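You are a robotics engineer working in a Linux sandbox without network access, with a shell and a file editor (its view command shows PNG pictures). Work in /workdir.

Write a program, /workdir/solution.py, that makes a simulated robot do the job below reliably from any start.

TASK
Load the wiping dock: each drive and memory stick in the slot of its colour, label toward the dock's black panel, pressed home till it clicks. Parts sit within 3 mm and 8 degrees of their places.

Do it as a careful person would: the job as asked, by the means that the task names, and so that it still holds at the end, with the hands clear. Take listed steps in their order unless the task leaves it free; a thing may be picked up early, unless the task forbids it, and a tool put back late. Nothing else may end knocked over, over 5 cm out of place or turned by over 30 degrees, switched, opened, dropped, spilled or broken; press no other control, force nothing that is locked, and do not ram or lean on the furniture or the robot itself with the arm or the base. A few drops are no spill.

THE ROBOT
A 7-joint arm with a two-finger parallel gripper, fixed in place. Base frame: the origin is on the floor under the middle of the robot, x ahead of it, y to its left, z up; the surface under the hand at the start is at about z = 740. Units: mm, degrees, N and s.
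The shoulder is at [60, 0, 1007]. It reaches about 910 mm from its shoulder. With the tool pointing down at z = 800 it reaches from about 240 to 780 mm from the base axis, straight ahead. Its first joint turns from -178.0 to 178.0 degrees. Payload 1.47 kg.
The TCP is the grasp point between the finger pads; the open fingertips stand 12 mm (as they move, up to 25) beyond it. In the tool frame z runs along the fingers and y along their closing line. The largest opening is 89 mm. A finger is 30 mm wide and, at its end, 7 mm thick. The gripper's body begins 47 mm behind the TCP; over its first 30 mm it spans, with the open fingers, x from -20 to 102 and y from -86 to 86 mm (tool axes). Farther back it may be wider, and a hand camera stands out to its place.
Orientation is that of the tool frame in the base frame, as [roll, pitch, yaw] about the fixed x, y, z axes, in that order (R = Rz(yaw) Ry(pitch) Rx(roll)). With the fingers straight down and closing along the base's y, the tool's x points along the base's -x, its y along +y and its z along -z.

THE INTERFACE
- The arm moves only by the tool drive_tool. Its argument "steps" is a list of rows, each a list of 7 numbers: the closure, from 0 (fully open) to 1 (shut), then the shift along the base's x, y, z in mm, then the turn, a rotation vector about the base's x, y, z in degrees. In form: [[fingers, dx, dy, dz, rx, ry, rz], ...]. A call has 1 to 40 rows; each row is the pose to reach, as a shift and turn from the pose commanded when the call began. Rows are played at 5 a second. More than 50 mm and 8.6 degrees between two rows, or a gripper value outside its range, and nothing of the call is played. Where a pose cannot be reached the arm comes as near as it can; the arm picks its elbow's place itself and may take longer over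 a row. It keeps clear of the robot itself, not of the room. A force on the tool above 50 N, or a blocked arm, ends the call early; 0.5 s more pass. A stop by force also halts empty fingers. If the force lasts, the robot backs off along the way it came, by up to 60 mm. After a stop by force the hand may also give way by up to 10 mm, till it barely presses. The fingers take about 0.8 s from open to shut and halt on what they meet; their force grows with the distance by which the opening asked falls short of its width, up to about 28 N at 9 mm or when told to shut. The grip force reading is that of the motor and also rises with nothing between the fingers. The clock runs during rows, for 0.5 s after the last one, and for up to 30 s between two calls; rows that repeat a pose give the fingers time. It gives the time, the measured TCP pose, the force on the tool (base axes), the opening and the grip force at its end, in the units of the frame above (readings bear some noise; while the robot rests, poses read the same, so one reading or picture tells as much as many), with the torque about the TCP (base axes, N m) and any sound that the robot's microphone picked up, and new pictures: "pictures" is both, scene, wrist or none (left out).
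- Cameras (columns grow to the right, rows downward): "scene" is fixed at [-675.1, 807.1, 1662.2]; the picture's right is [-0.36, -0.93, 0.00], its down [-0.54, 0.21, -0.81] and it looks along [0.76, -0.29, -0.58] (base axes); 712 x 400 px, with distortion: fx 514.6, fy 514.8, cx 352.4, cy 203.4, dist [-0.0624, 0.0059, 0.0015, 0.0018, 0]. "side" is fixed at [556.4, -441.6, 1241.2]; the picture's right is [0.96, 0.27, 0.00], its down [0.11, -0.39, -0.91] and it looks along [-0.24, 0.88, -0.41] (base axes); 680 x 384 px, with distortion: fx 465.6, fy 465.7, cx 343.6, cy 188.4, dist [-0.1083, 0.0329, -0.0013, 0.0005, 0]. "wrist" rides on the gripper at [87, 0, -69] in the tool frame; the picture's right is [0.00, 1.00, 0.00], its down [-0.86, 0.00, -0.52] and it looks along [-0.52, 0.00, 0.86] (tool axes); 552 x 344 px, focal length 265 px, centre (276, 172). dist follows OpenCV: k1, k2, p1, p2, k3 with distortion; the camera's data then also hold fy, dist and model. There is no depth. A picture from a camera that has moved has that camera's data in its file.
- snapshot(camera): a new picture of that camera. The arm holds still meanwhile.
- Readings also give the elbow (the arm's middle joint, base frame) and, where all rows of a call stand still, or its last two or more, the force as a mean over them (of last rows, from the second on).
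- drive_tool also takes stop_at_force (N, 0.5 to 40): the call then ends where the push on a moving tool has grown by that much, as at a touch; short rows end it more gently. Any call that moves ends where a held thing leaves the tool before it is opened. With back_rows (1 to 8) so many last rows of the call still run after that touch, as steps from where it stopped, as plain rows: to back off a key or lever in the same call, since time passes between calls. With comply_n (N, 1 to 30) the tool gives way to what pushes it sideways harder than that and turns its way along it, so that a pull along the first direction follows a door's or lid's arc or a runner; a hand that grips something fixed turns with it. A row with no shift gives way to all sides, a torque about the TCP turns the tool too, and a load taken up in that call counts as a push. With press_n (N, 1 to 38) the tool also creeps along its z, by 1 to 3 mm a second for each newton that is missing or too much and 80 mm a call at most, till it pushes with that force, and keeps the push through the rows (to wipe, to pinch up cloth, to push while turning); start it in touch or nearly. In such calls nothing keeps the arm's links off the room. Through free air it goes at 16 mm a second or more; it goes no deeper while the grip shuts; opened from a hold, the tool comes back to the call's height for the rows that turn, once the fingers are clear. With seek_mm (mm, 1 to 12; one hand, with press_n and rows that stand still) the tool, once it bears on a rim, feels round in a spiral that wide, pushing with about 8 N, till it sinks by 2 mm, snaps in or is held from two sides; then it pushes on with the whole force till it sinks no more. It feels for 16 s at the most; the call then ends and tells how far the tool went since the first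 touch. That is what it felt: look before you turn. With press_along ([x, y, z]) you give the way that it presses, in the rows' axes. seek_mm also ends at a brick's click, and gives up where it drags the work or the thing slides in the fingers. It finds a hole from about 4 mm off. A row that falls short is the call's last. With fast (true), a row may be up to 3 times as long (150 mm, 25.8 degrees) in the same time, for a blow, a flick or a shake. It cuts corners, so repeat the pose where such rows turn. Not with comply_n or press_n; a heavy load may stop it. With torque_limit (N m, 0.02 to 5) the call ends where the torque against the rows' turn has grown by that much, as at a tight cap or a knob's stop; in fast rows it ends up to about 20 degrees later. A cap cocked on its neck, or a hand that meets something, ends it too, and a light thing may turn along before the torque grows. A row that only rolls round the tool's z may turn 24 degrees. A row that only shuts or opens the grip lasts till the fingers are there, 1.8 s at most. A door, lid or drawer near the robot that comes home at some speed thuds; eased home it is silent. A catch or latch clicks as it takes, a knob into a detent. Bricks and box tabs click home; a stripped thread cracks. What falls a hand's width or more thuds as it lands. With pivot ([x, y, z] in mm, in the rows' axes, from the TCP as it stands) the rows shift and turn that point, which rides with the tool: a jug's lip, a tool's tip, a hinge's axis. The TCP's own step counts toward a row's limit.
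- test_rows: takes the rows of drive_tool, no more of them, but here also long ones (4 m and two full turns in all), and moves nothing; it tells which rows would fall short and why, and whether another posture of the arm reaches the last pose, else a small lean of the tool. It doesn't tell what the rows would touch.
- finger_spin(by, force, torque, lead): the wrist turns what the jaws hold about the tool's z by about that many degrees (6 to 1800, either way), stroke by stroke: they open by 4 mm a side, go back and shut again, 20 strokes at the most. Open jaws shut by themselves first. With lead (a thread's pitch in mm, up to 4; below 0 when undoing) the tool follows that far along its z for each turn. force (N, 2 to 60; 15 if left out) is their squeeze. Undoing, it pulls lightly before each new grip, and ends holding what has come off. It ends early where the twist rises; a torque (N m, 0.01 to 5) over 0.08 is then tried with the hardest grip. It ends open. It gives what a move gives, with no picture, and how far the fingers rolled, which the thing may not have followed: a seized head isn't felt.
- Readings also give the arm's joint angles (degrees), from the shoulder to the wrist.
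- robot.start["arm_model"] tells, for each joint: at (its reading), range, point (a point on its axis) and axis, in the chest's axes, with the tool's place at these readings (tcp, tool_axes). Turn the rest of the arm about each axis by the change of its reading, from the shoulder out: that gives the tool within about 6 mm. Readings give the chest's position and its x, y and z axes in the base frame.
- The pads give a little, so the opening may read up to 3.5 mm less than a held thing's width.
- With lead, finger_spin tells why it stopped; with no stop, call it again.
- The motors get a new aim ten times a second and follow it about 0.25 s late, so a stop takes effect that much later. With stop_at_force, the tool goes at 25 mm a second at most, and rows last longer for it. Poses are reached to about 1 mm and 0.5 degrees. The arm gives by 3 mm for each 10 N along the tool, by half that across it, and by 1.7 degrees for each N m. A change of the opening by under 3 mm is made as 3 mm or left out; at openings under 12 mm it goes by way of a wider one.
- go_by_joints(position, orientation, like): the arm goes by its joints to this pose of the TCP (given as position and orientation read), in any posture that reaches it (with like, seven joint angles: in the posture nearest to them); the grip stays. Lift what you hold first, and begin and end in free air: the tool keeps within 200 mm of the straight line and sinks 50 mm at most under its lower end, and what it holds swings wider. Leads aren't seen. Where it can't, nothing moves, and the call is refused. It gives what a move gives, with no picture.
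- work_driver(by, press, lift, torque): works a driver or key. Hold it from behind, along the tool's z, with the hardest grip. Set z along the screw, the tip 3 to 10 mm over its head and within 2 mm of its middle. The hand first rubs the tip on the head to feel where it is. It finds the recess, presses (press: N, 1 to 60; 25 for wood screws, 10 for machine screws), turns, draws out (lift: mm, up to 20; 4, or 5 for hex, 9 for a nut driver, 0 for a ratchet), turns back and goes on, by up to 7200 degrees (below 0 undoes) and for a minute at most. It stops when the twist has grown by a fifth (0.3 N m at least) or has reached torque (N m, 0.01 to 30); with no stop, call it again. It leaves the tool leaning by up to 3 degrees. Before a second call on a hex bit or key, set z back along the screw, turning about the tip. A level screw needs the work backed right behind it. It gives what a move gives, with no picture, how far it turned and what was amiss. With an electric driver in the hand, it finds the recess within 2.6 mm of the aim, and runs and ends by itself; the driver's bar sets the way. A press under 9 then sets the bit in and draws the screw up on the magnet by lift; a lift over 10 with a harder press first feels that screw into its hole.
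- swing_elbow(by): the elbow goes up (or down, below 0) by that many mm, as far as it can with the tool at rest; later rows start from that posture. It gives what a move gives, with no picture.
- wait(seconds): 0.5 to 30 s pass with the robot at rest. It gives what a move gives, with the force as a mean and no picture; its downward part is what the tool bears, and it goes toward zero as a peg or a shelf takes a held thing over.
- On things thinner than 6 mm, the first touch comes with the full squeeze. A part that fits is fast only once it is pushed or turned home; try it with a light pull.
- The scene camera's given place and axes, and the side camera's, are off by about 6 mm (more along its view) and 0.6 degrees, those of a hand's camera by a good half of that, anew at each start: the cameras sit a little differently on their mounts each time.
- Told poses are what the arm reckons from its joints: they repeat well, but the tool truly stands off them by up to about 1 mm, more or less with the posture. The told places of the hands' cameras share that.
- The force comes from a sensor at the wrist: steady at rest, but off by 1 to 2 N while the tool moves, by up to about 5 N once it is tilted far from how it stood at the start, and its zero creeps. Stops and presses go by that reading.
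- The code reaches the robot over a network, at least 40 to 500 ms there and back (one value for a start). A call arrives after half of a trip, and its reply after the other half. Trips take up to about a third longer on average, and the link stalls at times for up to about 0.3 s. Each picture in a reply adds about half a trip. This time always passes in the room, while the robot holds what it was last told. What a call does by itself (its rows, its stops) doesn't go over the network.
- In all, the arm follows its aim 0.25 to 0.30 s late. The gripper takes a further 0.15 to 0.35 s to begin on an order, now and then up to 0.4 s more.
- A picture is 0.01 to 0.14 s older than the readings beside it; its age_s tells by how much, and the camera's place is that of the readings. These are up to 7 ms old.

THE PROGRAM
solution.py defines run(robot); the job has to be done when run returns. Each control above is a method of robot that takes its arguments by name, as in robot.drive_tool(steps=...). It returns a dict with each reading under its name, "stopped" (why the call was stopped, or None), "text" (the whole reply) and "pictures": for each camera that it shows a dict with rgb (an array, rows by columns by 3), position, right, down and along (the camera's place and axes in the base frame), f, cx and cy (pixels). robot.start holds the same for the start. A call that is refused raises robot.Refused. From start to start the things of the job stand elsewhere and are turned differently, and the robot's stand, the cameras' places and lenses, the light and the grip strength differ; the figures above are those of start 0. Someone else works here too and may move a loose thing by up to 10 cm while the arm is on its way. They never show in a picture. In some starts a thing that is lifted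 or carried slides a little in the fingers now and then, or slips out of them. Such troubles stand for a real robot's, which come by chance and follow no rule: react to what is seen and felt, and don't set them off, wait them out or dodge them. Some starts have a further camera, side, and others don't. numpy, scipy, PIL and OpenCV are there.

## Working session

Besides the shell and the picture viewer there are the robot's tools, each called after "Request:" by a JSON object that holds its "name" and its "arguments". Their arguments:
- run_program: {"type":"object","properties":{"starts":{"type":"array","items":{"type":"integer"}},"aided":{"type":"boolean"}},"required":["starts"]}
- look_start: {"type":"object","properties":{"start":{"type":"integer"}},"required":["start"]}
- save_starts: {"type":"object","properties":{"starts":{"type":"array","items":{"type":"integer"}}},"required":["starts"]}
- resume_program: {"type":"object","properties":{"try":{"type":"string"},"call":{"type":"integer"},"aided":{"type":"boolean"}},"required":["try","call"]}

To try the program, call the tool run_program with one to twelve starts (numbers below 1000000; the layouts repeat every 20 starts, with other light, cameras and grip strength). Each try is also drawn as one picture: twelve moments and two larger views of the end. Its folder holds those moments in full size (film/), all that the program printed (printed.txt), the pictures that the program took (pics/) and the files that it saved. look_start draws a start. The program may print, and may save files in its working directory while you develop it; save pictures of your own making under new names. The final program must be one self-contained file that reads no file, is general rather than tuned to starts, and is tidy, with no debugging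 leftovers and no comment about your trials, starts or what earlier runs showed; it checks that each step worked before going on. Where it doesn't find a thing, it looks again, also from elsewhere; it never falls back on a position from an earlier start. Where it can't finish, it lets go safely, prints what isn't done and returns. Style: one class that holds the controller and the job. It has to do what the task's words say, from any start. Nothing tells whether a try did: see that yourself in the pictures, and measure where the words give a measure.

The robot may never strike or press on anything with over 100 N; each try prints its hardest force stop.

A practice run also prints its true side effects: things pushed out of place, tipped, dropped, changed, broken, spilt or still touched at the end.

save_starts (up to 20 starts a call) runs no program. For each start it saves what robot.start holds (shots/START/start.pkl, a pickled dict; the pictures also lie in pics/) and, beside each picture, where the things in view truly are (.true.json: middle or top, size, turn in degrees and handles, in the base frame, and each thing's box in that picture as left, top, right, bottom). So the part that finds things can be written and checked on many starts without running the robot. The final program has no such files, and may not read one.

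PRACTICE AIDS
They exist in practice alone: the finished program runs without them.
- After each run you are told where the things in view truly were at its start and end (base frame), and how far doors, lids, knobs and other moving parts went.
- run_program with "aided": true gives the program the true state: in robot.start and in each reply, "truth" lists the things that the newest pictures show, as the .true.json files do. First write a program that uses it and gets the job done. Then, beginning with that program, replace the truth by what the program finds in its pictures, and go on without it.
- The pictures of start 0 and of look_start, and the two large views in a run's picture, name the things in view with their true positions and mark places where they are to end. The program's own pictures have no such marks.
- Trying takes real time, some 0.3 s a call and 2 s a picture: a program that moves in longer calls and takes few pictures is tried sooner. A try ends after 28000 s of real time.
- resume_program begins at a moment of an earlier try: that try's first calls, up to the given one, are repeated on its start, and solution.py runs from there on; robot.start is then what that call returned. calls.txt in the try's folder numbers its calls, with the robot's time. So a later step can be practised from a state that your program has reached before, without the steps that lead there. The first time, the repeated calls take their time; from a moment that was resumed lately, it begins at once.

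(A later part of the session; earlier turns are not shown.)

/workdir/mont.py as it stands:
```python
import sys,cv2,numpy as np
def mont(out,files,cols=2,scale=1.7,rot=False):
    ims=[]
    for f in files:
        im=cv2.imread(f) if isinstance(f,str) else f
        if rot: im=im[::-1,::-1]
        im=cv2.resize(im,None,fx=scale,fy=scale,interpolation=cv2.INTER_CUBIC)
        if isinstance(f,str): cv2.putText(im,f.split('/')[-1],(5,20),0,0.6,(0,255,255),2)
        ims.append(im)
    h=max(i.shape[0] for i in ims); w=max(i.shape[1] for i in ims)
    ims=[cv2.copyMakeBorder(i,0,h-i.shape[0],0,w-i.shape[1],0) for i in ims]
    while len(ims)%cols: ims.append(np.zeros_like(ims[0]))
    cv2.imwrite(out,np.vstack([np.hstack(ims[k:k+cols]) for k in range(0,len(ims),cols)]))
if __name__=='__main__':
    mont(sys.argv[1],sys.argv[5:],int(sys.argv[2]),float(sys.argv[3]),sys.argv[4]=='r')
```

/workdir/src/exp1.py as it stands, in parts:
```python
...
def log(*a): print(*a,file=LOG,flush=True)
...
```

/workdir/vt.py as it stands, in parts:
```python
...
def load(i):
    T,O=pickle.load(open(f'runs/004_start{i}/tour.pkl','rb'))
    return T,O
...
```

```bash
cd /workdir; python3 - <<'E'
import re
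L=open('runs/005_start0/log.txt').read().split('\n')
prev=None
for l in L:
    m=re.match(r'([\d.]+) \[(.*?)\] \[(.*?)\] F \[(.*?)\] T \[(.*?)\] op (.*)',l)
    if m:
        F=[float(x) for x in m[4].split(',')]; z=float(m[2].split(',')[2])
        key=(round(F[2]/1.5),m[6][:4],m[6].split('None')[-1])
        if key!=prev: print(m[1],m[2],'F',m[4],'op',m[6][:150].replace('None [] []',''))
        prev=key
    else: print(l[:260])
E
python3 -c "
import pickle
from mont import mont
S=pickle.load(open('runs/005_start0/saved.pkl','rb'))
print([s[0] for s in S])
mont('pics/a.png',[s[1]['pictures']['wrist']['rgb'][::-1,::-1,::-1] for s in S if s[0] in('gripped','lifted','over2','in')],4,.9)
"
```

```text
1.1 250.5, 420.8, 1100.1 F 0.1, 0.2, 0.1 op 88.8 0.0 
2.1 250.6, 420.8, 1099.9 F 0.1, 0.0, 0.1 op 88.8 0.0 None ['mean force: [0.09, 0.05, 0.12]'] []
4.0 250.6, 420.8, 1100.0 F 0.1, 0.1, 0.1 op 70.8 0.0 None ['mean force: [0.06, 0.06, 0.1]'] []
5.7 250.5, 420.8, 1099.9 F 0.1, 0.1, 0.1 op 52.9 0.1 None ['mean force: [0.06, 0.08, 0.1]'] []
7.2 250.5, 420.8, 1100.0 F 0.1, 0.1, 0.1 op 43.9 0.1 None ['mean force: [0.06, 0.08, 0.1]'] []
8.9 250.5, 420.8, 1100.0 F 0.1, 0.1, 0.1 op 36.1 0.0 None ['mean force: [0.09, 0.07, 0.11]'] []
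10.6 250.6, 420.8, 1100.0 F 0.1, 0.1, 0.1 op 26.9 0.1 None ['mean force: [0.08, 0.07, 0.14]'] []
12.3 250.6, 420.8, 1100.0 F 0.1, 0.0, 0.1 op 17.9 0.1 None ['mean force: [0.07, 0.07, 0.17]'] []
14.0 250.6, 420.8, 1100.0 F 0.1, 0.1, 0.1 op 8.1 0.0 None ['mean force: [0.09, 0.07, 0.14]'] []
15.5 250.6, 420.8, 1099.9 F 0.1, 0.1, 0.2 op 0.0 23.0 None ['mean force: [0.08, 0.05, 0.16]'] []
dict_keys(['stopped', 'text', 'taken', 'truth', 'pictures'])
18.0 250.6, 420.8, 1100.0 F 0.0, 0.0, 0.2 op 88.8 0.0 None ['mean force: [0.08, 0.05, 0.18]'] []
22.1 336.4, 468.6, 1100.4 F 0.1, 0.0, 0.2 op 88.8 0.2 
namespace(pose=array([335.35127387, 469.80522571, 801.584326  , 131.57290493]), mount=array([ 2.38481448, -5.31371495,  0.0484735 ,  0.19970085,  0.034789  ,
        0.05813917]), support=1827)
===== purple
46.1 191.9, 518.5, 1040.8 F 0.1, 0.0, 0.2 op 38.0 0.2 None ['mean force: [0.08, -0.02, 0.25]'] []
49.3 460.5, 218.6, 1040.2 F -0.2, 0.0, 0.1 op 38.0 0.0 
namespace(pose=array([461.02586931, 220.39434294, 814.        ,  31.30474425]), share=np.float64(1.0), fill=np.float64(0.7453416223111361), quality=np.float64(0.7453416223111361)) [1.02586931 1.39434294 0.         2.30474425]
56.4 461.3, 219.8, 812.5 F 0.0, 0.0, 0.4 op 9.2 27.6 None ['mean force: [0.03, 0.04, 0.36]'] []
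57.5 461.3, 219.8, 812.5 F 0.0, 0.0, 0.4 op 9.2 28.0 None ['mean force: [0.02, 0.04, 0.41]'] []
59.6 461.4, 220.0, 841.8 F -0.1, -0.2, 0.1 op 9.2 27.6 
65.4 229.0, 544.8, 1039.1 F 0.0, -0.3, -0.1 op 8.7 28.1 
[-0.12157404  0.28728486  0.         -0.03001839] 88
bottom at dock top when z= 856.0
72.7 228.1, 545.1, 854.6 F -1.0, -0.9, 1.4 op 8.7 27.9 
73.6 228.1, 545.1, 854.1 F -1.0, -1.3, 3.3 op 8.7 27.6 
74.5 228.1, 545.3, 853.8 F -0.9, -1.7, 4.2 op 8.7 27.8 
76.2 228.2, 545.3, 852.7 F -1.1, -2.5, 5.5 op 8.7 28.4 
78.9 228.4, 545.1, 850.1 F -1.5, -3.3, 7.4 op 8.7 28.5 
79.7 228.4, 545.2, 849.7 F -1.7, -4.1, 8.9 op 8.7 27.5 
81.5 228.5, 545.4, 849.4 F -2.0, -5.2, 10.9 op 8.7 27.3 
82.4 228.5, 545.5, 849.1 F -2.2, -5.6, 12.2 op 8.7 28.0 
84.1 228.5, 545.3, 848.6 F -2.5, -6.8, 14.3 op 8.7 27.6 
85.8 228.6, 545.2, 844.1 F -2.3, -5.8, 11.4 op 8.7 28.0 None ['heard: snap'] []
86.7 228.6, 545.2, 844.1 F -2.4, -6.6, 13.1 op 8.7 27.4 
87.6 228.6, 545.2, 844.1 F -2.7, -7.3, 14.7 op 8.7 28.1 
88.5 228.6, 545.2, 844.1 F -2.9, -8.3, 16.3 op 8.7 27.6 
89.3 228.6, 545.3, 844.1 F -3.1, -9.1, 17.9 op 8.7 27.8 
90.2 228.7, 545.3, 844.1 F -3.5, -9.9, 19.6 op 8.7 27.9 
91.1 228.7, 545.3, 844.1 F -3.7, -10.7, 21.2 op 8.7 27.8 
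92.0 228.7, 545.4, 844.1 F -4.0, -11.6, 22.8 op 8.7 27.8 
92.8 228.7, 545.4, 844.1 F -4.1, -12.5, 24.3 op 8.7 28.3 
93.8 228.8, 545.5, 844.1 F -4.4, -13.2, 26.0 op 8.7 28.4 
94.7 228.8, 545.5, 844.1 F -4.7, -14.2, 27.6 op 8.7 28.5 
95.5 228.8, 545.6, 844.1 F -4.9, -14.9, 29.1 op 8.7 28.4 
96.4 228.8, 545.5, 844.0 F -4.5, -14.0, 30.3 op 9.2 27.6 
97.5 228.7, 545.4, 844.0 F -2.4, -7.5, 17.4 op 8.7 27.7 
98.4 228.6, 545.4, 844.0 F -2.4, -7.4, 14.6 op 8.7 28.1 
99.3 228.6, 545.4, 844.1 F -2.3, -6.7, 13.1 op 8.7 27.4 
101.2 228.7, 546.2, 844.4 F 0.0, -0.1, 0.3 op 32.0 0.1 None ['mean force: [-0.08, -0.45, 0.66]'] []
102.2 228.7, 546.2, 844.4 F 0.1, -0.3, 0.4 op 32.0 0.0 None ['mean force: [0.07, -0.2, 0.35]'] []
103.5 228.5, 545.4, 897.6 F 0.0, -0.2, 0.3 op 32.0 0.1 
===== green
107.0 228.7, 544.9, 1040.0 F 0.0, -0.1, 0.2 op 40.0 0.1 None ['mean force: [-0.04, -0.13, 0.26]'] []
110.5 545.8, 249.8, 1039.7 F -0.2, -0.3, 0.4 op 40.0 0.2 
namespace(pose=array([ 546.71346293,  251.32622377,  850.        , -150.85803899]), share=np.float64(0.9390243902439024), fill=np.float64(0.8695652173913044), quality=np.float64(0.8165429480381761)) [0.71346293 1.32622377 0.         0.14196101]
117.6 546.7, 251.3, 841.9 F 0.2, -0.5, 0.4 op 9.7 28.0 None ['mean force: [0.0, -0.32, 0.36]'] []
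118.7 546.7, 251.3, 841.9 F 0.2, -0.6, 0.3 op 9.7 27.7 None ['mean force: [0.13, -0.55, 0.35]'] []
120.8 547.0, 251.4, 872.1 F 0.0, -0.2, -0.7 op 9.7 28.3 
126.0 308.9, 455.6, 1039.4 F 0.1, -0.2, -0.8 op 9.7 27.6 
127.6 308.3, 454.7, 903.7 F 0.0, -0.3, -0.6 op 9.7 27.7 
[ 0.0162672  -0.40747629  0.         -0.0507864 ] 232
129.2 308.1, 455.9, 900.9 F -1.0, -1.4, 3.6 op 9.7 27.4 
130.2 308.0, 456.0, 900.9 F -1.9, -1.0, 6.9 op 9.7 28.0 
bottom at dock top when z= 894.0
131.4 308.0, 456.3, 900.8 F -2.4, -1.5, 10.1 op 9.7 27.9 
132.2 307.7, 456.1, 900.8 F -2.1, -1.0, 11.3 op 9.7 27.3 
134.0 307.5, 456.7, 900.5 F -2.7, -1.4, 13.8 op 9.7 28.1 
134.9 307.5, 457.3, 900.0 F -3.8, -1.5, 15.3 op 9.7 28.0 
136.6 306.6, 457.9, 899.4 F -4.6, -0.1, 16.3 op 9.7 27.8 
139.3 305.2, 459.6, 897.6 F -6.2, 1.1, 17.9 op 9.7 27.9 
141.9 304.0, 460.9, 895.9 F -7.4, 2.0, 19.9 op 9.7 27.7 
142.8 303.8, 461.2, 895.5 F -8.1, 2.2, 20.3 op 9.7 27.7 
146.2 302.0, 463.0, 893.3 F -10.1, 3.5, 22.2 op 9.7 27.5 
150.6 299.7, 465.6, 889.4 F -12.7, 5.8, 23.4 op 9.7 28.0 
160.3 296.9, 468.5, 880.1 F -16.6, 8.2, 25.6 op 9.7 28.4 
161.2 296.9, 468.6, 879.4 F -16.2, 7.5, 26.3 op 9.7 28.4 
168.3 298.5, 466.8, 872.5 F -14.8, 5.2, 28.0 op 9.7 27.8 
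170.9 299.1, 466.3, 870.0 F -14.8, 2.7, 29.3 op 9.7 28.2 
171.8 299.7, 465.9, 867.9 F -14.5, 2.3, 28.9 op 9.7 28.4 
173.7 299.8, 465.3, 867.1 F -13.8, 2.2, 29.6 op 9.7 27.7 
174.5 300.5, 464.8, 864.4 F -13.6, 1.0, 28.9 op 9.7 27.8 
175.4 300.5, 464.7, 864.0 F -13.3, 0.6, 30.1 op 9.7 28.7 
184.4 302.1, 462.3, 854.4 F -9.7, 3.8, 16.3 op 9.7 28.1 
185.3 302.1, 462.3, 854.4 F -9.3, 4.0, 13.2 op 9.7 28.1 
186.2 302.1, 462.3, 854.4 F -9.1, 4.6, 11.4 op 9.7 28.2 
188.3 302.0, 462.3, 854.4 F 0.0, -0.4, 0.4 op 33.6 0.1 None ['mean force: [0.0, -0.43, 0.55]'] []
189.3 302.0, 462.3, 854.4 F 0.0, -0.3, 0.5 op 33.6 0.0 None ['mean force: [0.06, -0.36, 0.46]'] []
190.6 309.0, 454.2, 906.8 F -0.1, -0.4, 0.2 op 33.6 0.0 
===== blue
194.2 308.1, 454.0, 1039.7 F -0.1, -0.3, 0.3 op 55.7 0.0 None ['mean force: [-0.05, -0.27, 0.34]'] []
197.9 161.1, 627.3, 1040.1 F 0.2, -0.4, 0.4 op 55.7 0.0 
namespace(pose=array([ 160.84570306,  627.76049834,  897.        , -118.37318249]), share=np.float64(0.9904761904761905), fill=np.float64(0.8695652173913044), quality=np.float64(0.8612836438923397)) [-0.15429694  0.76049834  0.         -0.37318249]
205.1 161.4, 627.2, 882.3 F -0.2, -0.1, 0.4 op 26.0 27.9 None ['mean force: [-0.06, -0.19, 0.3]'] []
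206.1 161.4, 627.2, 882.3 F -0.2, -0.1, 0.4 op 26.0 27.8 None ['mean force: [-0.23, -0.08, 0.4]'] []
208.2 161.2, 627.7, 912.0 F 0.1, -0.3, -4.4 op 26.0 28.3 
[ 0.36728237 -0.07103438  0.         -0.01485809] 87
bottom at dock top when z= 934.0
234.7 422.4, 417.9, 901.1 F 0.5, -1.5, -3.7 op 26.0 28.0 
235.6 422.3, 417.6, 898.6 F -0.1, -0.7, -4.0 op 26.0 27.8 
237.4 422.9, 417.3, 895.6 F -0.6, -0.7, -2.3 op 26.0 27.9 
238.4 422.6, 417.4, 895.5 F -0.6, -1.6, 1.4 op 26.0 27.6 
239.3 422.6, 417.2, 895.4 F 0.0, -1.3, 2.5 op 26.0 27.9 
240.2 422.7, 417.4, 895.4 F -1.1, -2.8, 5.1 op 26.0 28.0 
241.1 422.7, 417.3, 895.4 F -1.1, -2.5, 6.1 op 26.0 27.9 
241.9 422.7, 417.3, 895.4 F -1.3, -2.8, 7.7 op 26.0 27.7 
242.8 422.7, 417.3, 895.3 F -1.8, -3.2, 9.3 op 26.0 27.9 
243.7 422.8, 417.4, 895.3 F -2.2, -3.7, 11.0 op 26.0 28.2 
244.6 422.8, 417.4, 895.3 F -2.5, -4.1, 12.6 op 26.0 28.3 
245.4 422.9, 417.6, 895.2 F -2.9, -4.4, 14.1 op 26.0 27.7 
246.5 422.9, 417.7, 895.2 F -3.3, -5.0, 15.8 op 26.0 27.7 
247.3 423.0, 417.8, 895.1 F -3.9, -5.7, 17.4 op 26.0 27.8 
248.2 422.6, 418.0, 895.1 F -4.2, -6.1, 18.9 op 26.0 27.6 
249.1 422.7, 418.2, 895.0 F -4.7, -6.5, 20.5 op 26.0 27.3 
250.1 422.7, 417.0, 894.1 F -4.3, -8.3, 21.0 op 26.0 28.0 None ['heard: snap'] []
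250.9 422.7, 417.0, 894.1 F -6.2, -11.1, 23.4 op 26.0 27.8 
252.7 422.7, 417.0, 894.0 F -6.0, -10.2, 25.6 op 26.0 27.7 
253.6 422.7, 417.0, 894.0 F -6.6, -10.9, 27.3 op 26.0 28.0 
254.6 422.6, 416.8, 893.9 F -2.3, -5.8, 13.6 op 26.0 27.9 
255.5 422.6, 416.8, 893.9 F -2.7, -6.8, 11.5 op 26.0 27.6 
256.4 422.6, 416.8, 893.9 F -1.9, -5.8, 9.8 op 26.0 28.2 
258.7 422.1, 416.4, 894.0 F 0.0, -0.1, 0.3 op 49.7 0.1 None ['mean force: [0.01, -0.36, -0.08]'] []
259.7 422.2, 416.4, 893.9 F 0.0, -0.1, 0.3 op 49.7 0.1 None ['mean force: [0.06, -0.11, 0.33]'] []
261.0 422.4, 417.5, 948.0 F 0.1, -0.2, 0.4 op 49.7 0.1 

['fingers', 'fingers', 'fingers', 'fingers', 'fingers', 'fingers', 'fingers', 'fingers', 'fingers', 'c', 'c', 'c', 'c', 'c', 'c', 'c', 'hover', 'around', 'gripped', 'lifted', 'over', 'over2', 'in', 'after', 'hover', 'around', 'gripped', 'lifted', 'over', 'over2', 'in', 'after', 'hover', 'around', 'gripped', 'lifted', 'over', 'over2', 'in', 'after']
```

View /workdir/pics/a.png

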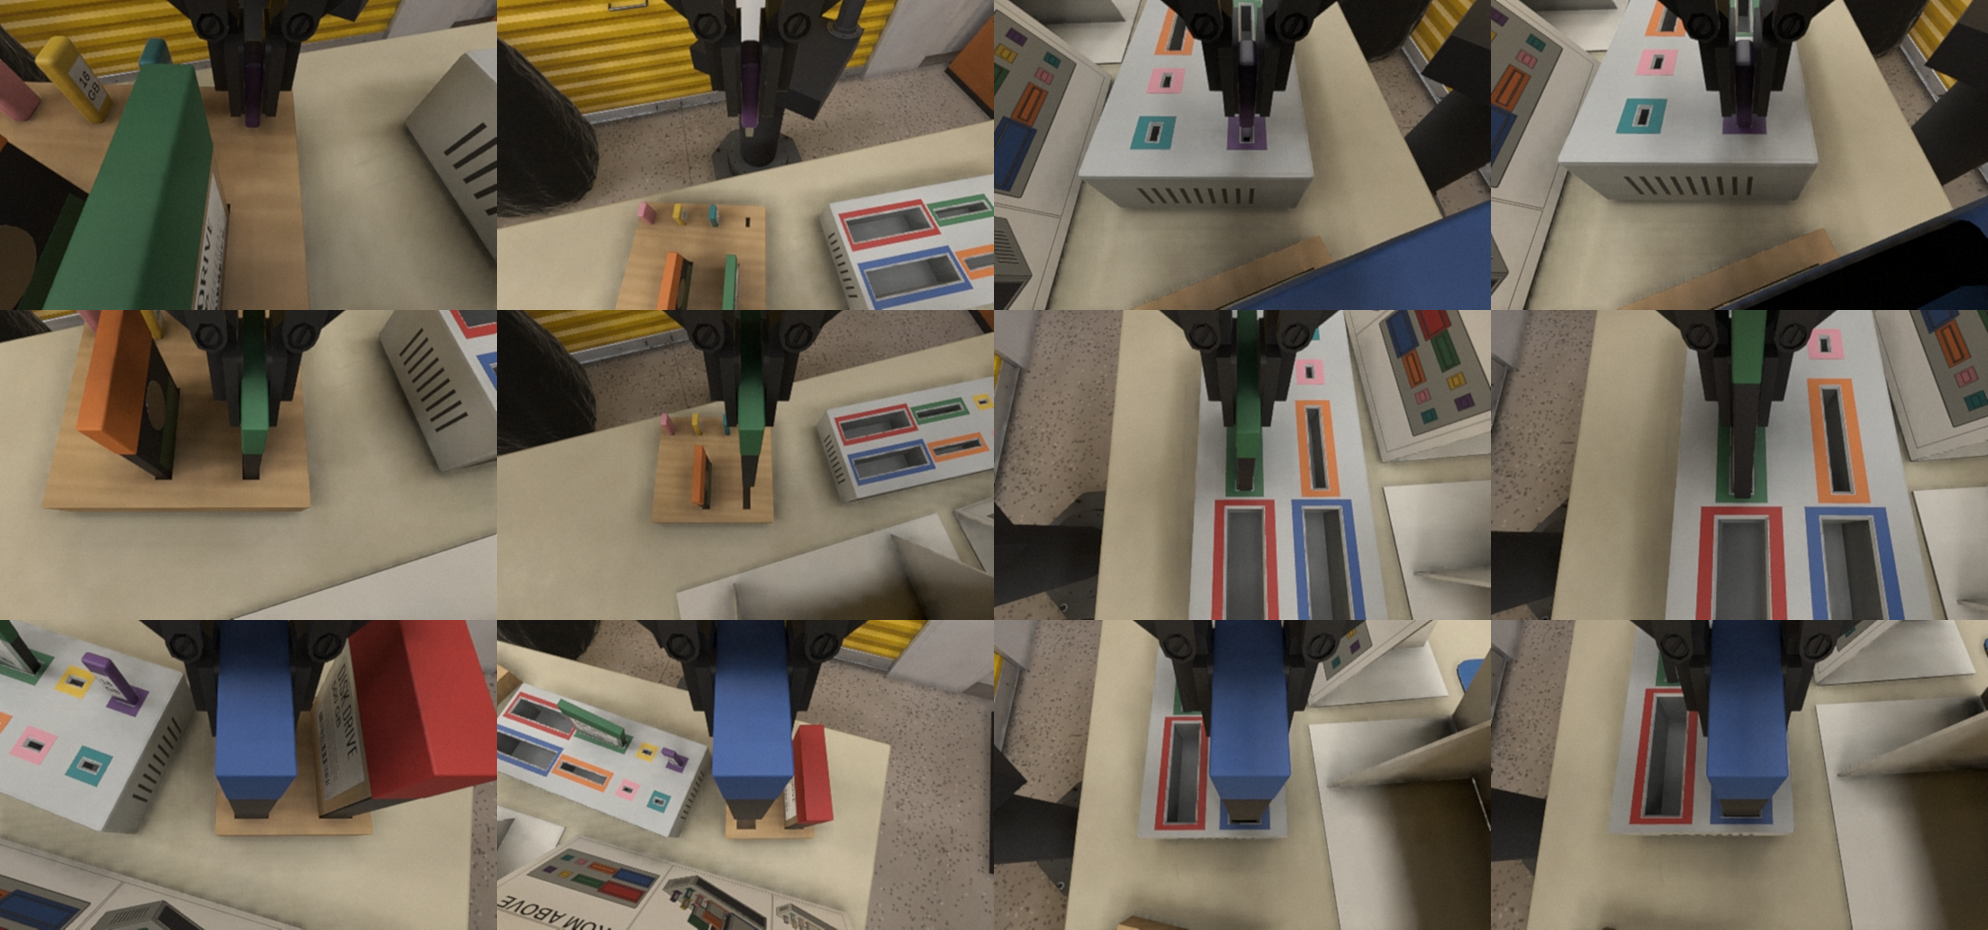

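```bash
cd /workdir && ls && cat src/vision.py
```

```text
cal.pkl
cal2.pkl
col.py
col2.py
g.py
geo1.py
mont.py
ov.py
pics
reach.py
reach2.py
runs
shots
solution.py
src
start0
tour.py
vt.py
vt2.py
vt3.py
vt4.py
"""Load the wiping dock: every drive and memory stick into the slot of its colour.

Lengths are in mm, angles in degrees, forces in N.  A part's own frame has its
origin in the middle of its top, x along its width, z up and its label toward -y.
The dock's frame has its origin in the middle of its top and its black panel
toward -y, so a part that sits right has the dock's yaw.
"""
from types import SimpleNamespace as Record

import cv2
import numpy as np
from scipy.optimize import least_squares
from scipy.spatial.transform import Rotation

UP = np.array([0.0, 0.0, 1.0])
TABLE = 740.0
DOCK_SIZE = np.array([320.0, 140.0, 62.0])

# band: height of the coloured piece; stand: its top over the table while in the holder;
# depth: how far it goes into the dock; rim: the coloured frame round its slot.
STICK = Record(name="memory stick", width=18.1, thick=8.0, height=56.0, band=44.0, edge=1.8,
               stand=74.0, depth=12.0, rim=(27.0, 25.5))
LAPTOP = Record(name="laptop drive", width=69.8, thick=9.7, height=100.0, band=28.0, edge=0.0,
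                stand=110.0, depth=40.0, rim=(85.4, 30.9))
DESKTOP = Record(name="desktop drive", width=101.8, thick=26.1, height=147.0, band=41.2, edge=0.0,
                 stand=157.0, depth=50.0, rim=(117.1, 47.3))

# Kind of part and place of its slot on the dock.
SLOTS = {
    "purple": (STICK, (127, 30)), "yellow": (STICK, (79, 30)),
    "teal": (STICK, (127, -30)), "pink": (STICK, (79, -30)),
    "orange": (LAPTOP, (7, -30)), "green": (LAPTOP, (7, 30)),
    "blue": (DESKTOP, (-96, -30)), "red": (DESKTOP, (-96, 30)),
}

# Each colour as a line through the chroma plane, from its lit to its shaded look.
CHROMA = {
    "purple": [(0.16, -0.20), (0.25, -0.22), (0.26, -0.10)],
    "yellow": [(0.08, 0.48), (0.13, 0.75), (0.19, 1.05)],
    "teal": [(-0.25, -0.15), (-0.33, -0.15), (-0.47, -0.28)],
    "pink": [(0.19, 0.05), (0.28, 0.13), (0.34, 0.32)],
    "orange": [(0.34, 0.56), (0.39, 0.70), (0.44, 0.95)],
    "green": [(-0.26, 0.04), (-0.32, 0.07), (-0.33, 0.17)],
    "blue": [(-0.07, -0.30), (-0.15, -0.40), (-0.20, -0.48)],
    "red": [(0.54, 0.33), (0.66, 0.43), (0.82, 0.55)],
}

SIDES = np.array([[1.0, 0, 0], [-1, 0, 0], [0, 1, 0], [0, -1, 0]])


# ---------------------------------------------------------------- geometry

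def wrap(angle):
    return (angle + 180.0) % 360.0 - 180.0


def turn(axis, angle):
    return Rotation.from_euler(axis, angle, degrees=True).as_matrix()


def level(angle):
    """The level unit vector at this angle from the base's x."""
    return np.array([np.cos(np.radians(angle)), np.sin(np.radians(angle)), 0.0])


def placed(points, pose):
    """Points of an upright thing at pose (x, y, z, yaw), in the base frame."""
    return np.asarray(points, float) @ turn("z", pose[3]).T + pose[:3]


def box_corners(half_x, half_y, low, high):
    return np.array([[x, y, z] for x in (-half_x, half_x) for y in (-half_y, half_y)
                     for z in (low, high)], float)


# ---------------------------------------------------------------- pictures

def make_view(picture, mount=np.zeros(6), white=None):
    """A picture with its camera; mount corrects the told camera by a shift and a turn."""
    told = Rotation.from_matrix(np.array([picture[k] for k in ("right", "down", "along")]).T)
    view = Record(rgb=np.asarray(picture["rgb"], np.float32), told_axes=told.as_matrix(),
                  told_place=np.array(picture["position"], float), f=picture["f"],
                  centre=np.array([picture["cx"], picture["cy"]]) - 0.5, likeness={})
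    view.axes, view.place = mounted(view, mount)
    view.clear = np.ones(view.rgb.shape[:2], np.float32)
    view.clear[[0, 1, -2, -1]] = view.clear[:, [0, 1, -2, -1]] = 0
    smooth = cv2.GaussianBlur(view.rgb, (0, 0), 0.7)
    if white is None:
        light = smooth.min(axis=2)
        white = np.median(smooth[light >= np.percentile(light, 95)], axis=0)
    logs = np.log((smooth + 4) / (white + 4)).astype(np.float32)
    view.chroma = logs @ np.array([[0.7071, 0.4082], [-0.7071, 0.4082], [0, -0.8165]], np.float32)
    view.light = (smooth / white).max(axis=2).astype(np.float32)
    return view


def mounted(view, mount):
    return (view.told_axes @ Rotation.from_rotvec(mount[3:], degrees=True).as_matrix(),
            view.told_place + view.told_axes @ mount[:3])


def project(view, points, camera=None):
    axes, place = camera or (view.axes, view.place)
    local = (points - place) @ axes
    return local[..., :2] / np.maximum(local[..., 2:], 1.0) * view.f + view.centre


def on_plane(view, pixels, height):
    """Where the rays through these pixels meet a level plane."""
    flat = (np.asarray(pixels, float) - view.centre) / view.f
    rays = np.concatenate([flat, np.ones_like(flat[..., :1])], axis=-1) @ view.axes.T
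    return view.place + rays * (height - view.place[2]) / np.minimum(rays[..., 2:], -1e-3)


def sample(image, pixels):
    """The image at any array of pixel places; zero outside it."""
    flat = np.clip(pixels.reshape(-1, 2), -9, 9999).astype(np.float32)
    count = len(flat)
    grid = np.zeros((count // 1024 + 1, 1024, 2), np.float32)
    grid.reshape(-1, 2)[:count] = flat
    values = cv2.remap(image, grid, None, cv2.INTER_LINEAR)
    return values.reshape(-1, *image.shape[2:])[:count].reshape(pixels.shape[:-1] + image.shape[2:])


def likeness(view, colour):
    """For each pixel, from 0 to 1, how much it looks like this colour."""
    if colour not in view.likeness:
        line = np.array(CHROMA[colour], np.float32)
        distance = np.full(view.light.shape, np.inf, np.float32)
        for start, step in zip(line, np.diff(line, axis=0)):
            offset = view.chroma - start
            along = np.clip(offset @ step / (step @ step), 0, 1)
            distance = np.minimum(distance, np.linalg.norm(offset - along[..., None] * step, axis=2))
        view.likeness[colour] = (np.clip((0.115 - distance) / 0.06, 0, 1)
                                 * np.clip((view.light - 0.12) / 0.06, 0, 1))
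    return view.likeness[colour]


def find_edges(view, colour, pixels, normals, reach):
    """Along each outward normal, the point where the colour ends, and whether it is there."""
    steps = np.arange(-reach - 2.5, reach + 2.51, 0.25)
    lines = pixels[:, None] + normals[:, None] * steps[:, None]
    rgb, like = sample(view.rgb, lines), sample(likeness(view, colour), lines)
    middle = steps[10:-10]
    drop = np.maximum(like[:, :-20], like[:, 4:-16]) - np.minimum(like[:, 20:], like[:, 16:-4])
    slope = np.linalg.norm(rgb[:, 4:] - rgb[:, :-4], axis=2)
    merit = slope[:, 8:-8] * np.clip(drop, 0, 1)
    best = merit.argmax(axis=1)
    rows = np.arange(len(pixels))[:, None]
    window = best[:, None] + 8 + np.arange(-6, 7)
    weight = np.clip(slope[rows, window] - 0.4 * slope[rows, window[:, 6:7]], 0, None)
    offset = (weight * steps[2:-2][window]).sum(axis=1) / (weight.sum(axis=1) + 1e-9)
    seen = sample(view.clear, lines).min(axis=1) > 0.99
    found = seen & (merit.max(axis=1) > 3) & (drop[rows[:, 0], best] > 0.35) & (abs(offset) <= middle[-1])
    return pixels + normals * offset[:, None], found, seen


def image_normals(view, points, tangents, outward):
    pixels = project(view, points)
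    normals = (project(view, points + tangents) - pixels)[:, ::-1] * [1, -1]
    normals /= np.linalg.norm(normals, axis=1, keepdims=True) + 1e-9
    side = np.sign(((project(view, points + outward) - pixels) * normals).sum(axis=1))
    return pixels, normals * side[:, None]


# ---------------------------------------------------------------- the dock

def rim_outline(colour):
    """Points round a slot's coloured rim, with their outward directions."""
    kind, slot = SLOTS[colour]
    size = np.array([*kind.rim, 0.0])
    points, outward = [], []
    for side in SIDES:
        along = np.cross(UP, side)
        length = abs(along @ size)
        for share in np.linspace(-0.38, 0.38, int(length / 4)):
            points.append(np.array([*slot, 0.0]) + side * size / 2 + along * share * length)
            outward.append(side)
    return np.array(points), np.array(outward)


RIMS = {colour: rim_outline(colour) for colour in SLOTS}


def rim_edges(view, pose, reach):
    """The rim points that are found in a view: in the dock's frame, as pixels, with normals."""
    found_points, found_pixels, found_normals = [], [], []
    axes = turn("z", pose[3])
    for colour, (points, outward) in RIMS.items():
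        outward = outward @ axes.T
        pixels, normals = image_normals(view, placed(points, pose), np.cross(UP, outward), outward)
        edges, found, _ = find_edges(view, colour, pixels, normals, reach)
        beyond = edges + 2.5 * normals
        found &= (np.linalg.norm(sample(view.chroma, beyond), axis=1) < 0.15) & (sample(view.light, beyond) > 0.45)
        found_points.append(points[found])
        found_pixels.append(edges[found])
        found_normals.append(normals[found])
    return np.vstack(found_points), np.vstack(found_pixels), np.vstack(found_normals)


def fit_dock(views, pose, mount, calibrate=False, reaches=(5, 3, 2)):
    """Refine the dock's pose on its rims; to calibrate, also its height and the camera's mount."""
    start = np.concatenate([pose, [0.0], mount])
    free = np.ones(11, bool) if calibrate else np.array([1, 1, 0, 1, 1] + [0] * 6, bool)
    state, misses = start.copy(), np.zeros(0)

    def residuals(values):
        state[free] = values
        parts = [((project(view, placed(points, state), mounted(view, state[5:])) - pixels) * normals).sum(axis=1)
                 + state[4] for view, (points, pixels, normals) in zip(views, edges)]
        return np.concatenate(parts + [state[4:5], 0.05 * state[5:8], state[8:], 0.2 * (state[2:3] - start[2:3])])

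    for reach in reaches:
        for view in views:
            view.axes, view.place = mounted(view, state[5:])
        edges = [rim_edges(view, state[:4], reach) for view in views]
        if sum(len(e[0]) for e in edges) < 20:
            return Record(pose=np.array(pose), mount=mount, support=0)
        result = least_squares(residuals, state[free], loss="cauchy", f_scale=reach / 6)
        misses = residuals(result.x)[:-8]
    return Record(pose=state[:4].copy(), mount=state[5:].copy(), support=int((abs(misses) < 0.7).sum()))


def search_dock(view, height):
    """The likeliest pose of the dock in a view and its score, by its pattern of colours."""
    cell, cells = 4.0, 260
    middle = on_plane(view, view.centre, height)
    chroma = view.chroma * np.clip((view.light - 0.2) / 0.2, 0, 1)[..., None]
    chroma = chroma / np.maximum(np.linalg.norm(chroma, axis=2, keepdims=True), 0.3)
    size = (DOCK_SIZE[1::-1] / cell).astype(int)
    pattern = np.zeros((*size, 2), np.float32)
    spots = (np.stack(np.meshgrid(*map(np.arange, size[::-1])), axis=-1) + 0.5) * cell - DOCK_SIZE[:2] / 2
    for colour, (kind, slot) in SLOTS.items():
        offset = abs(spots - slot)
        rim = (offset < np.array(kind.rim) / 2).all(axis=2) & ~(offset < np.array(kind.rim) / 2 - [6, 8]).all(axis=2)
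        pattern[rim] = CHROMA[colour][1] / np.linalg.norm(CHROMA[colour][1])
    pattern -= pattern.mean(axis=(0, 1))
    steps = (np.arange(cells) - (cells - 1) / 2) * cell
    grid = np.stack([*np.meshgrid(steps, steps), np.zeros((cells, cells))], axis=-1)
    best_score, best_pose = -1.0, None
    for yaw in np.arange(-180, 180, 3.0):
        frame = np.array([*middle, yaw])
        plan = sample(chroma, project(view, placed(grid, frame)))
        scores = cv2.matchTemplate(plan, pattern, cv2.TM_CCORR) / (pattern ** 2).sum()
        _, score, _, corner = cv2.minMaxLoc(scores)
        if score > best_score:
            centre = steps[list(corner)] + (size[::-1] - 1) * cell / 2
            best_score, best_pose = score, np.array([*placed([*centre, 0], frame), yaw])
    return best_pose, best_score


def dock_white(views, pose):
    """The colour of the dock's white top, as this camera shows it."""
    points = placed([[x, y, 0] for x in range(-150, 151, 10) for y in (-62, 0, 62)], pose)
    colours = []
    for view in views:
        pixels = project(view, points)
        colours.append(sample(view.rgb, pixels)[sample(view.clear, pixels) > 0.99])
    return np.median(np.vstack(colours), axis=0)


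# ---------------------------------------------------------------- the parts

def silhouette(view, kind, axes, origin):
    """Points on the outline of a part's coloured piece (own frame), with their image normals."""
    corners = box_corners(kind.width / 2 - kind.edge, kind.thick / 2 - kind.edge, kind.edge - kind.band, -kind.edge)
    pixels = project(view, corners @ axes.T + origin)
    hull = cv2.convexHull(pixels.astype(np.float32), returnPoints=False)[:, 0]
    points, normals = [np.zeros((0, 3))], [np.zeros((0, 2))]
    for first, second in zip(hull, np.roll(hull, -1)):
        step = pixels[second] - pixels[first]
        length = np.linalg.norm(step)
        if length > 3:
            normal = step[::-1] * [1, -1] / length
            normal *= np.sign(normal @ (pixels[first] - pixels.mean(axis=0)))
            shares = np.linspace(0.12, 0.88, int(np.clip(length / 2, 3, 30)))
            points.append(corners[first] + shares[:, None] * (corners[second] - corners[first]))
            normals.append(np.tile(normal, (len(shares), 1)))
    return np.vstack(points), np.vstack(normals)


def fit_part(views, colour, frame, state, spread, reaches=(4, 3, 2)):
    """Refine state, for which frame(state) gives a part's axes and origin, on its outline.

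    spread says how far each value is expected to lie from where it starts.
    Returns the state and the share of the outline in view that agrees with it.
    """
    kind = SLOTS[colour][0]
    start = state = np.array(state, float)

    def outline(view, points, normals, state):
        axes, origin = frame(state)
        points = points @ axes.T + origin
        rounding = kind.edge * view.f / np.maximum((points - view.place) @ view.axes[:, 2], 1.0)
        return project(view, points) + normals * rounding[:, None]

    def residuals(state):
        parts = [((outline(view, points, normals, state) - pixels) * normals).sum(axis=1)
                 for view, points, normals, pixels in edges]
        return np.concatenate(parts + [0.5 * (state - start) / spread])

    for reach in reaches:
        edges, in_view = [], 0
        for view in views:
            points, normals = silhouette(view, kind, *frame(state))
            pixels, found, seen = find_edges(view, colour, outline(view, points, normals, state), normals, reach)
            edges.append((view, points[found], normals[found], pixels[found]))
            in_view += seen.sum()
        if sum(len(e[1]) for e in edges) < 8:
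            return start, 0.0
        state = least_squares(residuals, state, loss="cauchy", f_scale=max(0.6, reach / 4)).x
    return state, (abs(residuals(state)[:-len(state)]) < 1.2).sum() / in_view


def standing_scores(views, colour, places, yaw):
    """How well a part that stands with its top at each of these places fills its colour."""
    kind = SLOTS[colour][0]
    half = np.array([kind.width, kind.thick, 0]) / 2
    axes = turn("z", yaw)
    top = np.array([[x, y, 0] for x in np.linspace(-0.8, 0.8, 7) for y in (-0.55, 0.55)]) * half
    total, weight = np.zeros(len(places)), np.zeros(len(places))
    for view in views:
        like = likeness(view, colour)
        inside = project(view, places[:, None] + top @ axes.T)
        seen = sample(view.clear, inside).mean(axis=1)
        score = sample(like, inside).sum(axis=1) / len(top) / np.maximum(seen, 0.5)
        for side in SIDES:
            along = np.cross(UP, side) * half
            edge = (side * half + np.array([-0.7, 0, 0.7])[:, None] * along) @ axes.T
            facing = ((view.place - places - edge[1]) @ (axes @ side) > 0)[:, None, None]
            outside = places[:, None] + edge + 3.5 * (axes @ side) - facing * kind.band * UP
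            score -= 0.3 * sample(like, project(view, outside)).mean(axis=1)
        total += score * seen ** 2
        weight += seen ** 2
    return total / (weight + 0.15)


def find_standing(views, colour, table, near=None, radius=np.inf):
    """The pose of a part that stands in its holder (yaw up to a half turn), or None."""
    kind = SLOTS[colour][0]
    height = table + kind.stand
    places = [np.zeros((0, 3))]
    for view in views:
        solid = cv2.erode(likeness(view, colour) * view.clear, np.ones((2, 2), np.uint8)) > 0.6
        places.append(on_plane(view, np.argwhere(solid)[:, ::-1] - 0.5, height))
    cell = 1.5 + kind.thick / 12
    places = np.unique(np.round(np.vstack(places) / cell), axis=0) * cell
    places[:, 2] = height
    places = places[np.linalg.norm(places[:, :2], axis=1) < 1000]
    if near is not None:
        places = places[np.linalg.norm(places[:, :2] - near[:2], axis=1) < radius]
    if len(places) == 0:
        return None
    hits = sum(sample(likeness(view, colour), project(view, places)) for view in views)
    sights = sum(sample(view.clear, project(view, places)) for view in views)
    places = places[hits >= 0.5 * sights]
    if len(places) == 0:
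        return None
    yaws = np.arange(0, 180, 15.0 if kind is STICK else 5.0)
    scores = np.array([standing_scores(views, colour, places, yaw) for yaw in yaws])
    best = None
    for _ in range(4):
        row, column = np.unravel_index(scores.argmax(), scores.shape)
        if scores[row, column] < 0.35:
            break
        found = refine_standing(views, colour, np.array([*places[column], yaws[row]]))
        if best is None or found.quality > best.quality:
            best = found
        scores[:, np.linalg.norm(places - places[column], axis=1) < 15] = 0
    return best


def refine_standing(views, colour, pose, yaw_spread=10.0):
    height = pose[2]
    state, share = fit_part(views, colour, lambda s: (turn("z", s[2]), np.array([s[0], s[1], height])),
                            pose[[0, 1, 3]], np.array([10.0, 10.0, yaw_spread]))
    pose = np.array([state[0], state[1], height, state[2]])
    fill = standing_scores(views, colour, pose[None, :3], pose[3])[0]
    return Record(pose=pose, share=share, fill=fill, quality=share * max(fill, 0.0))
```

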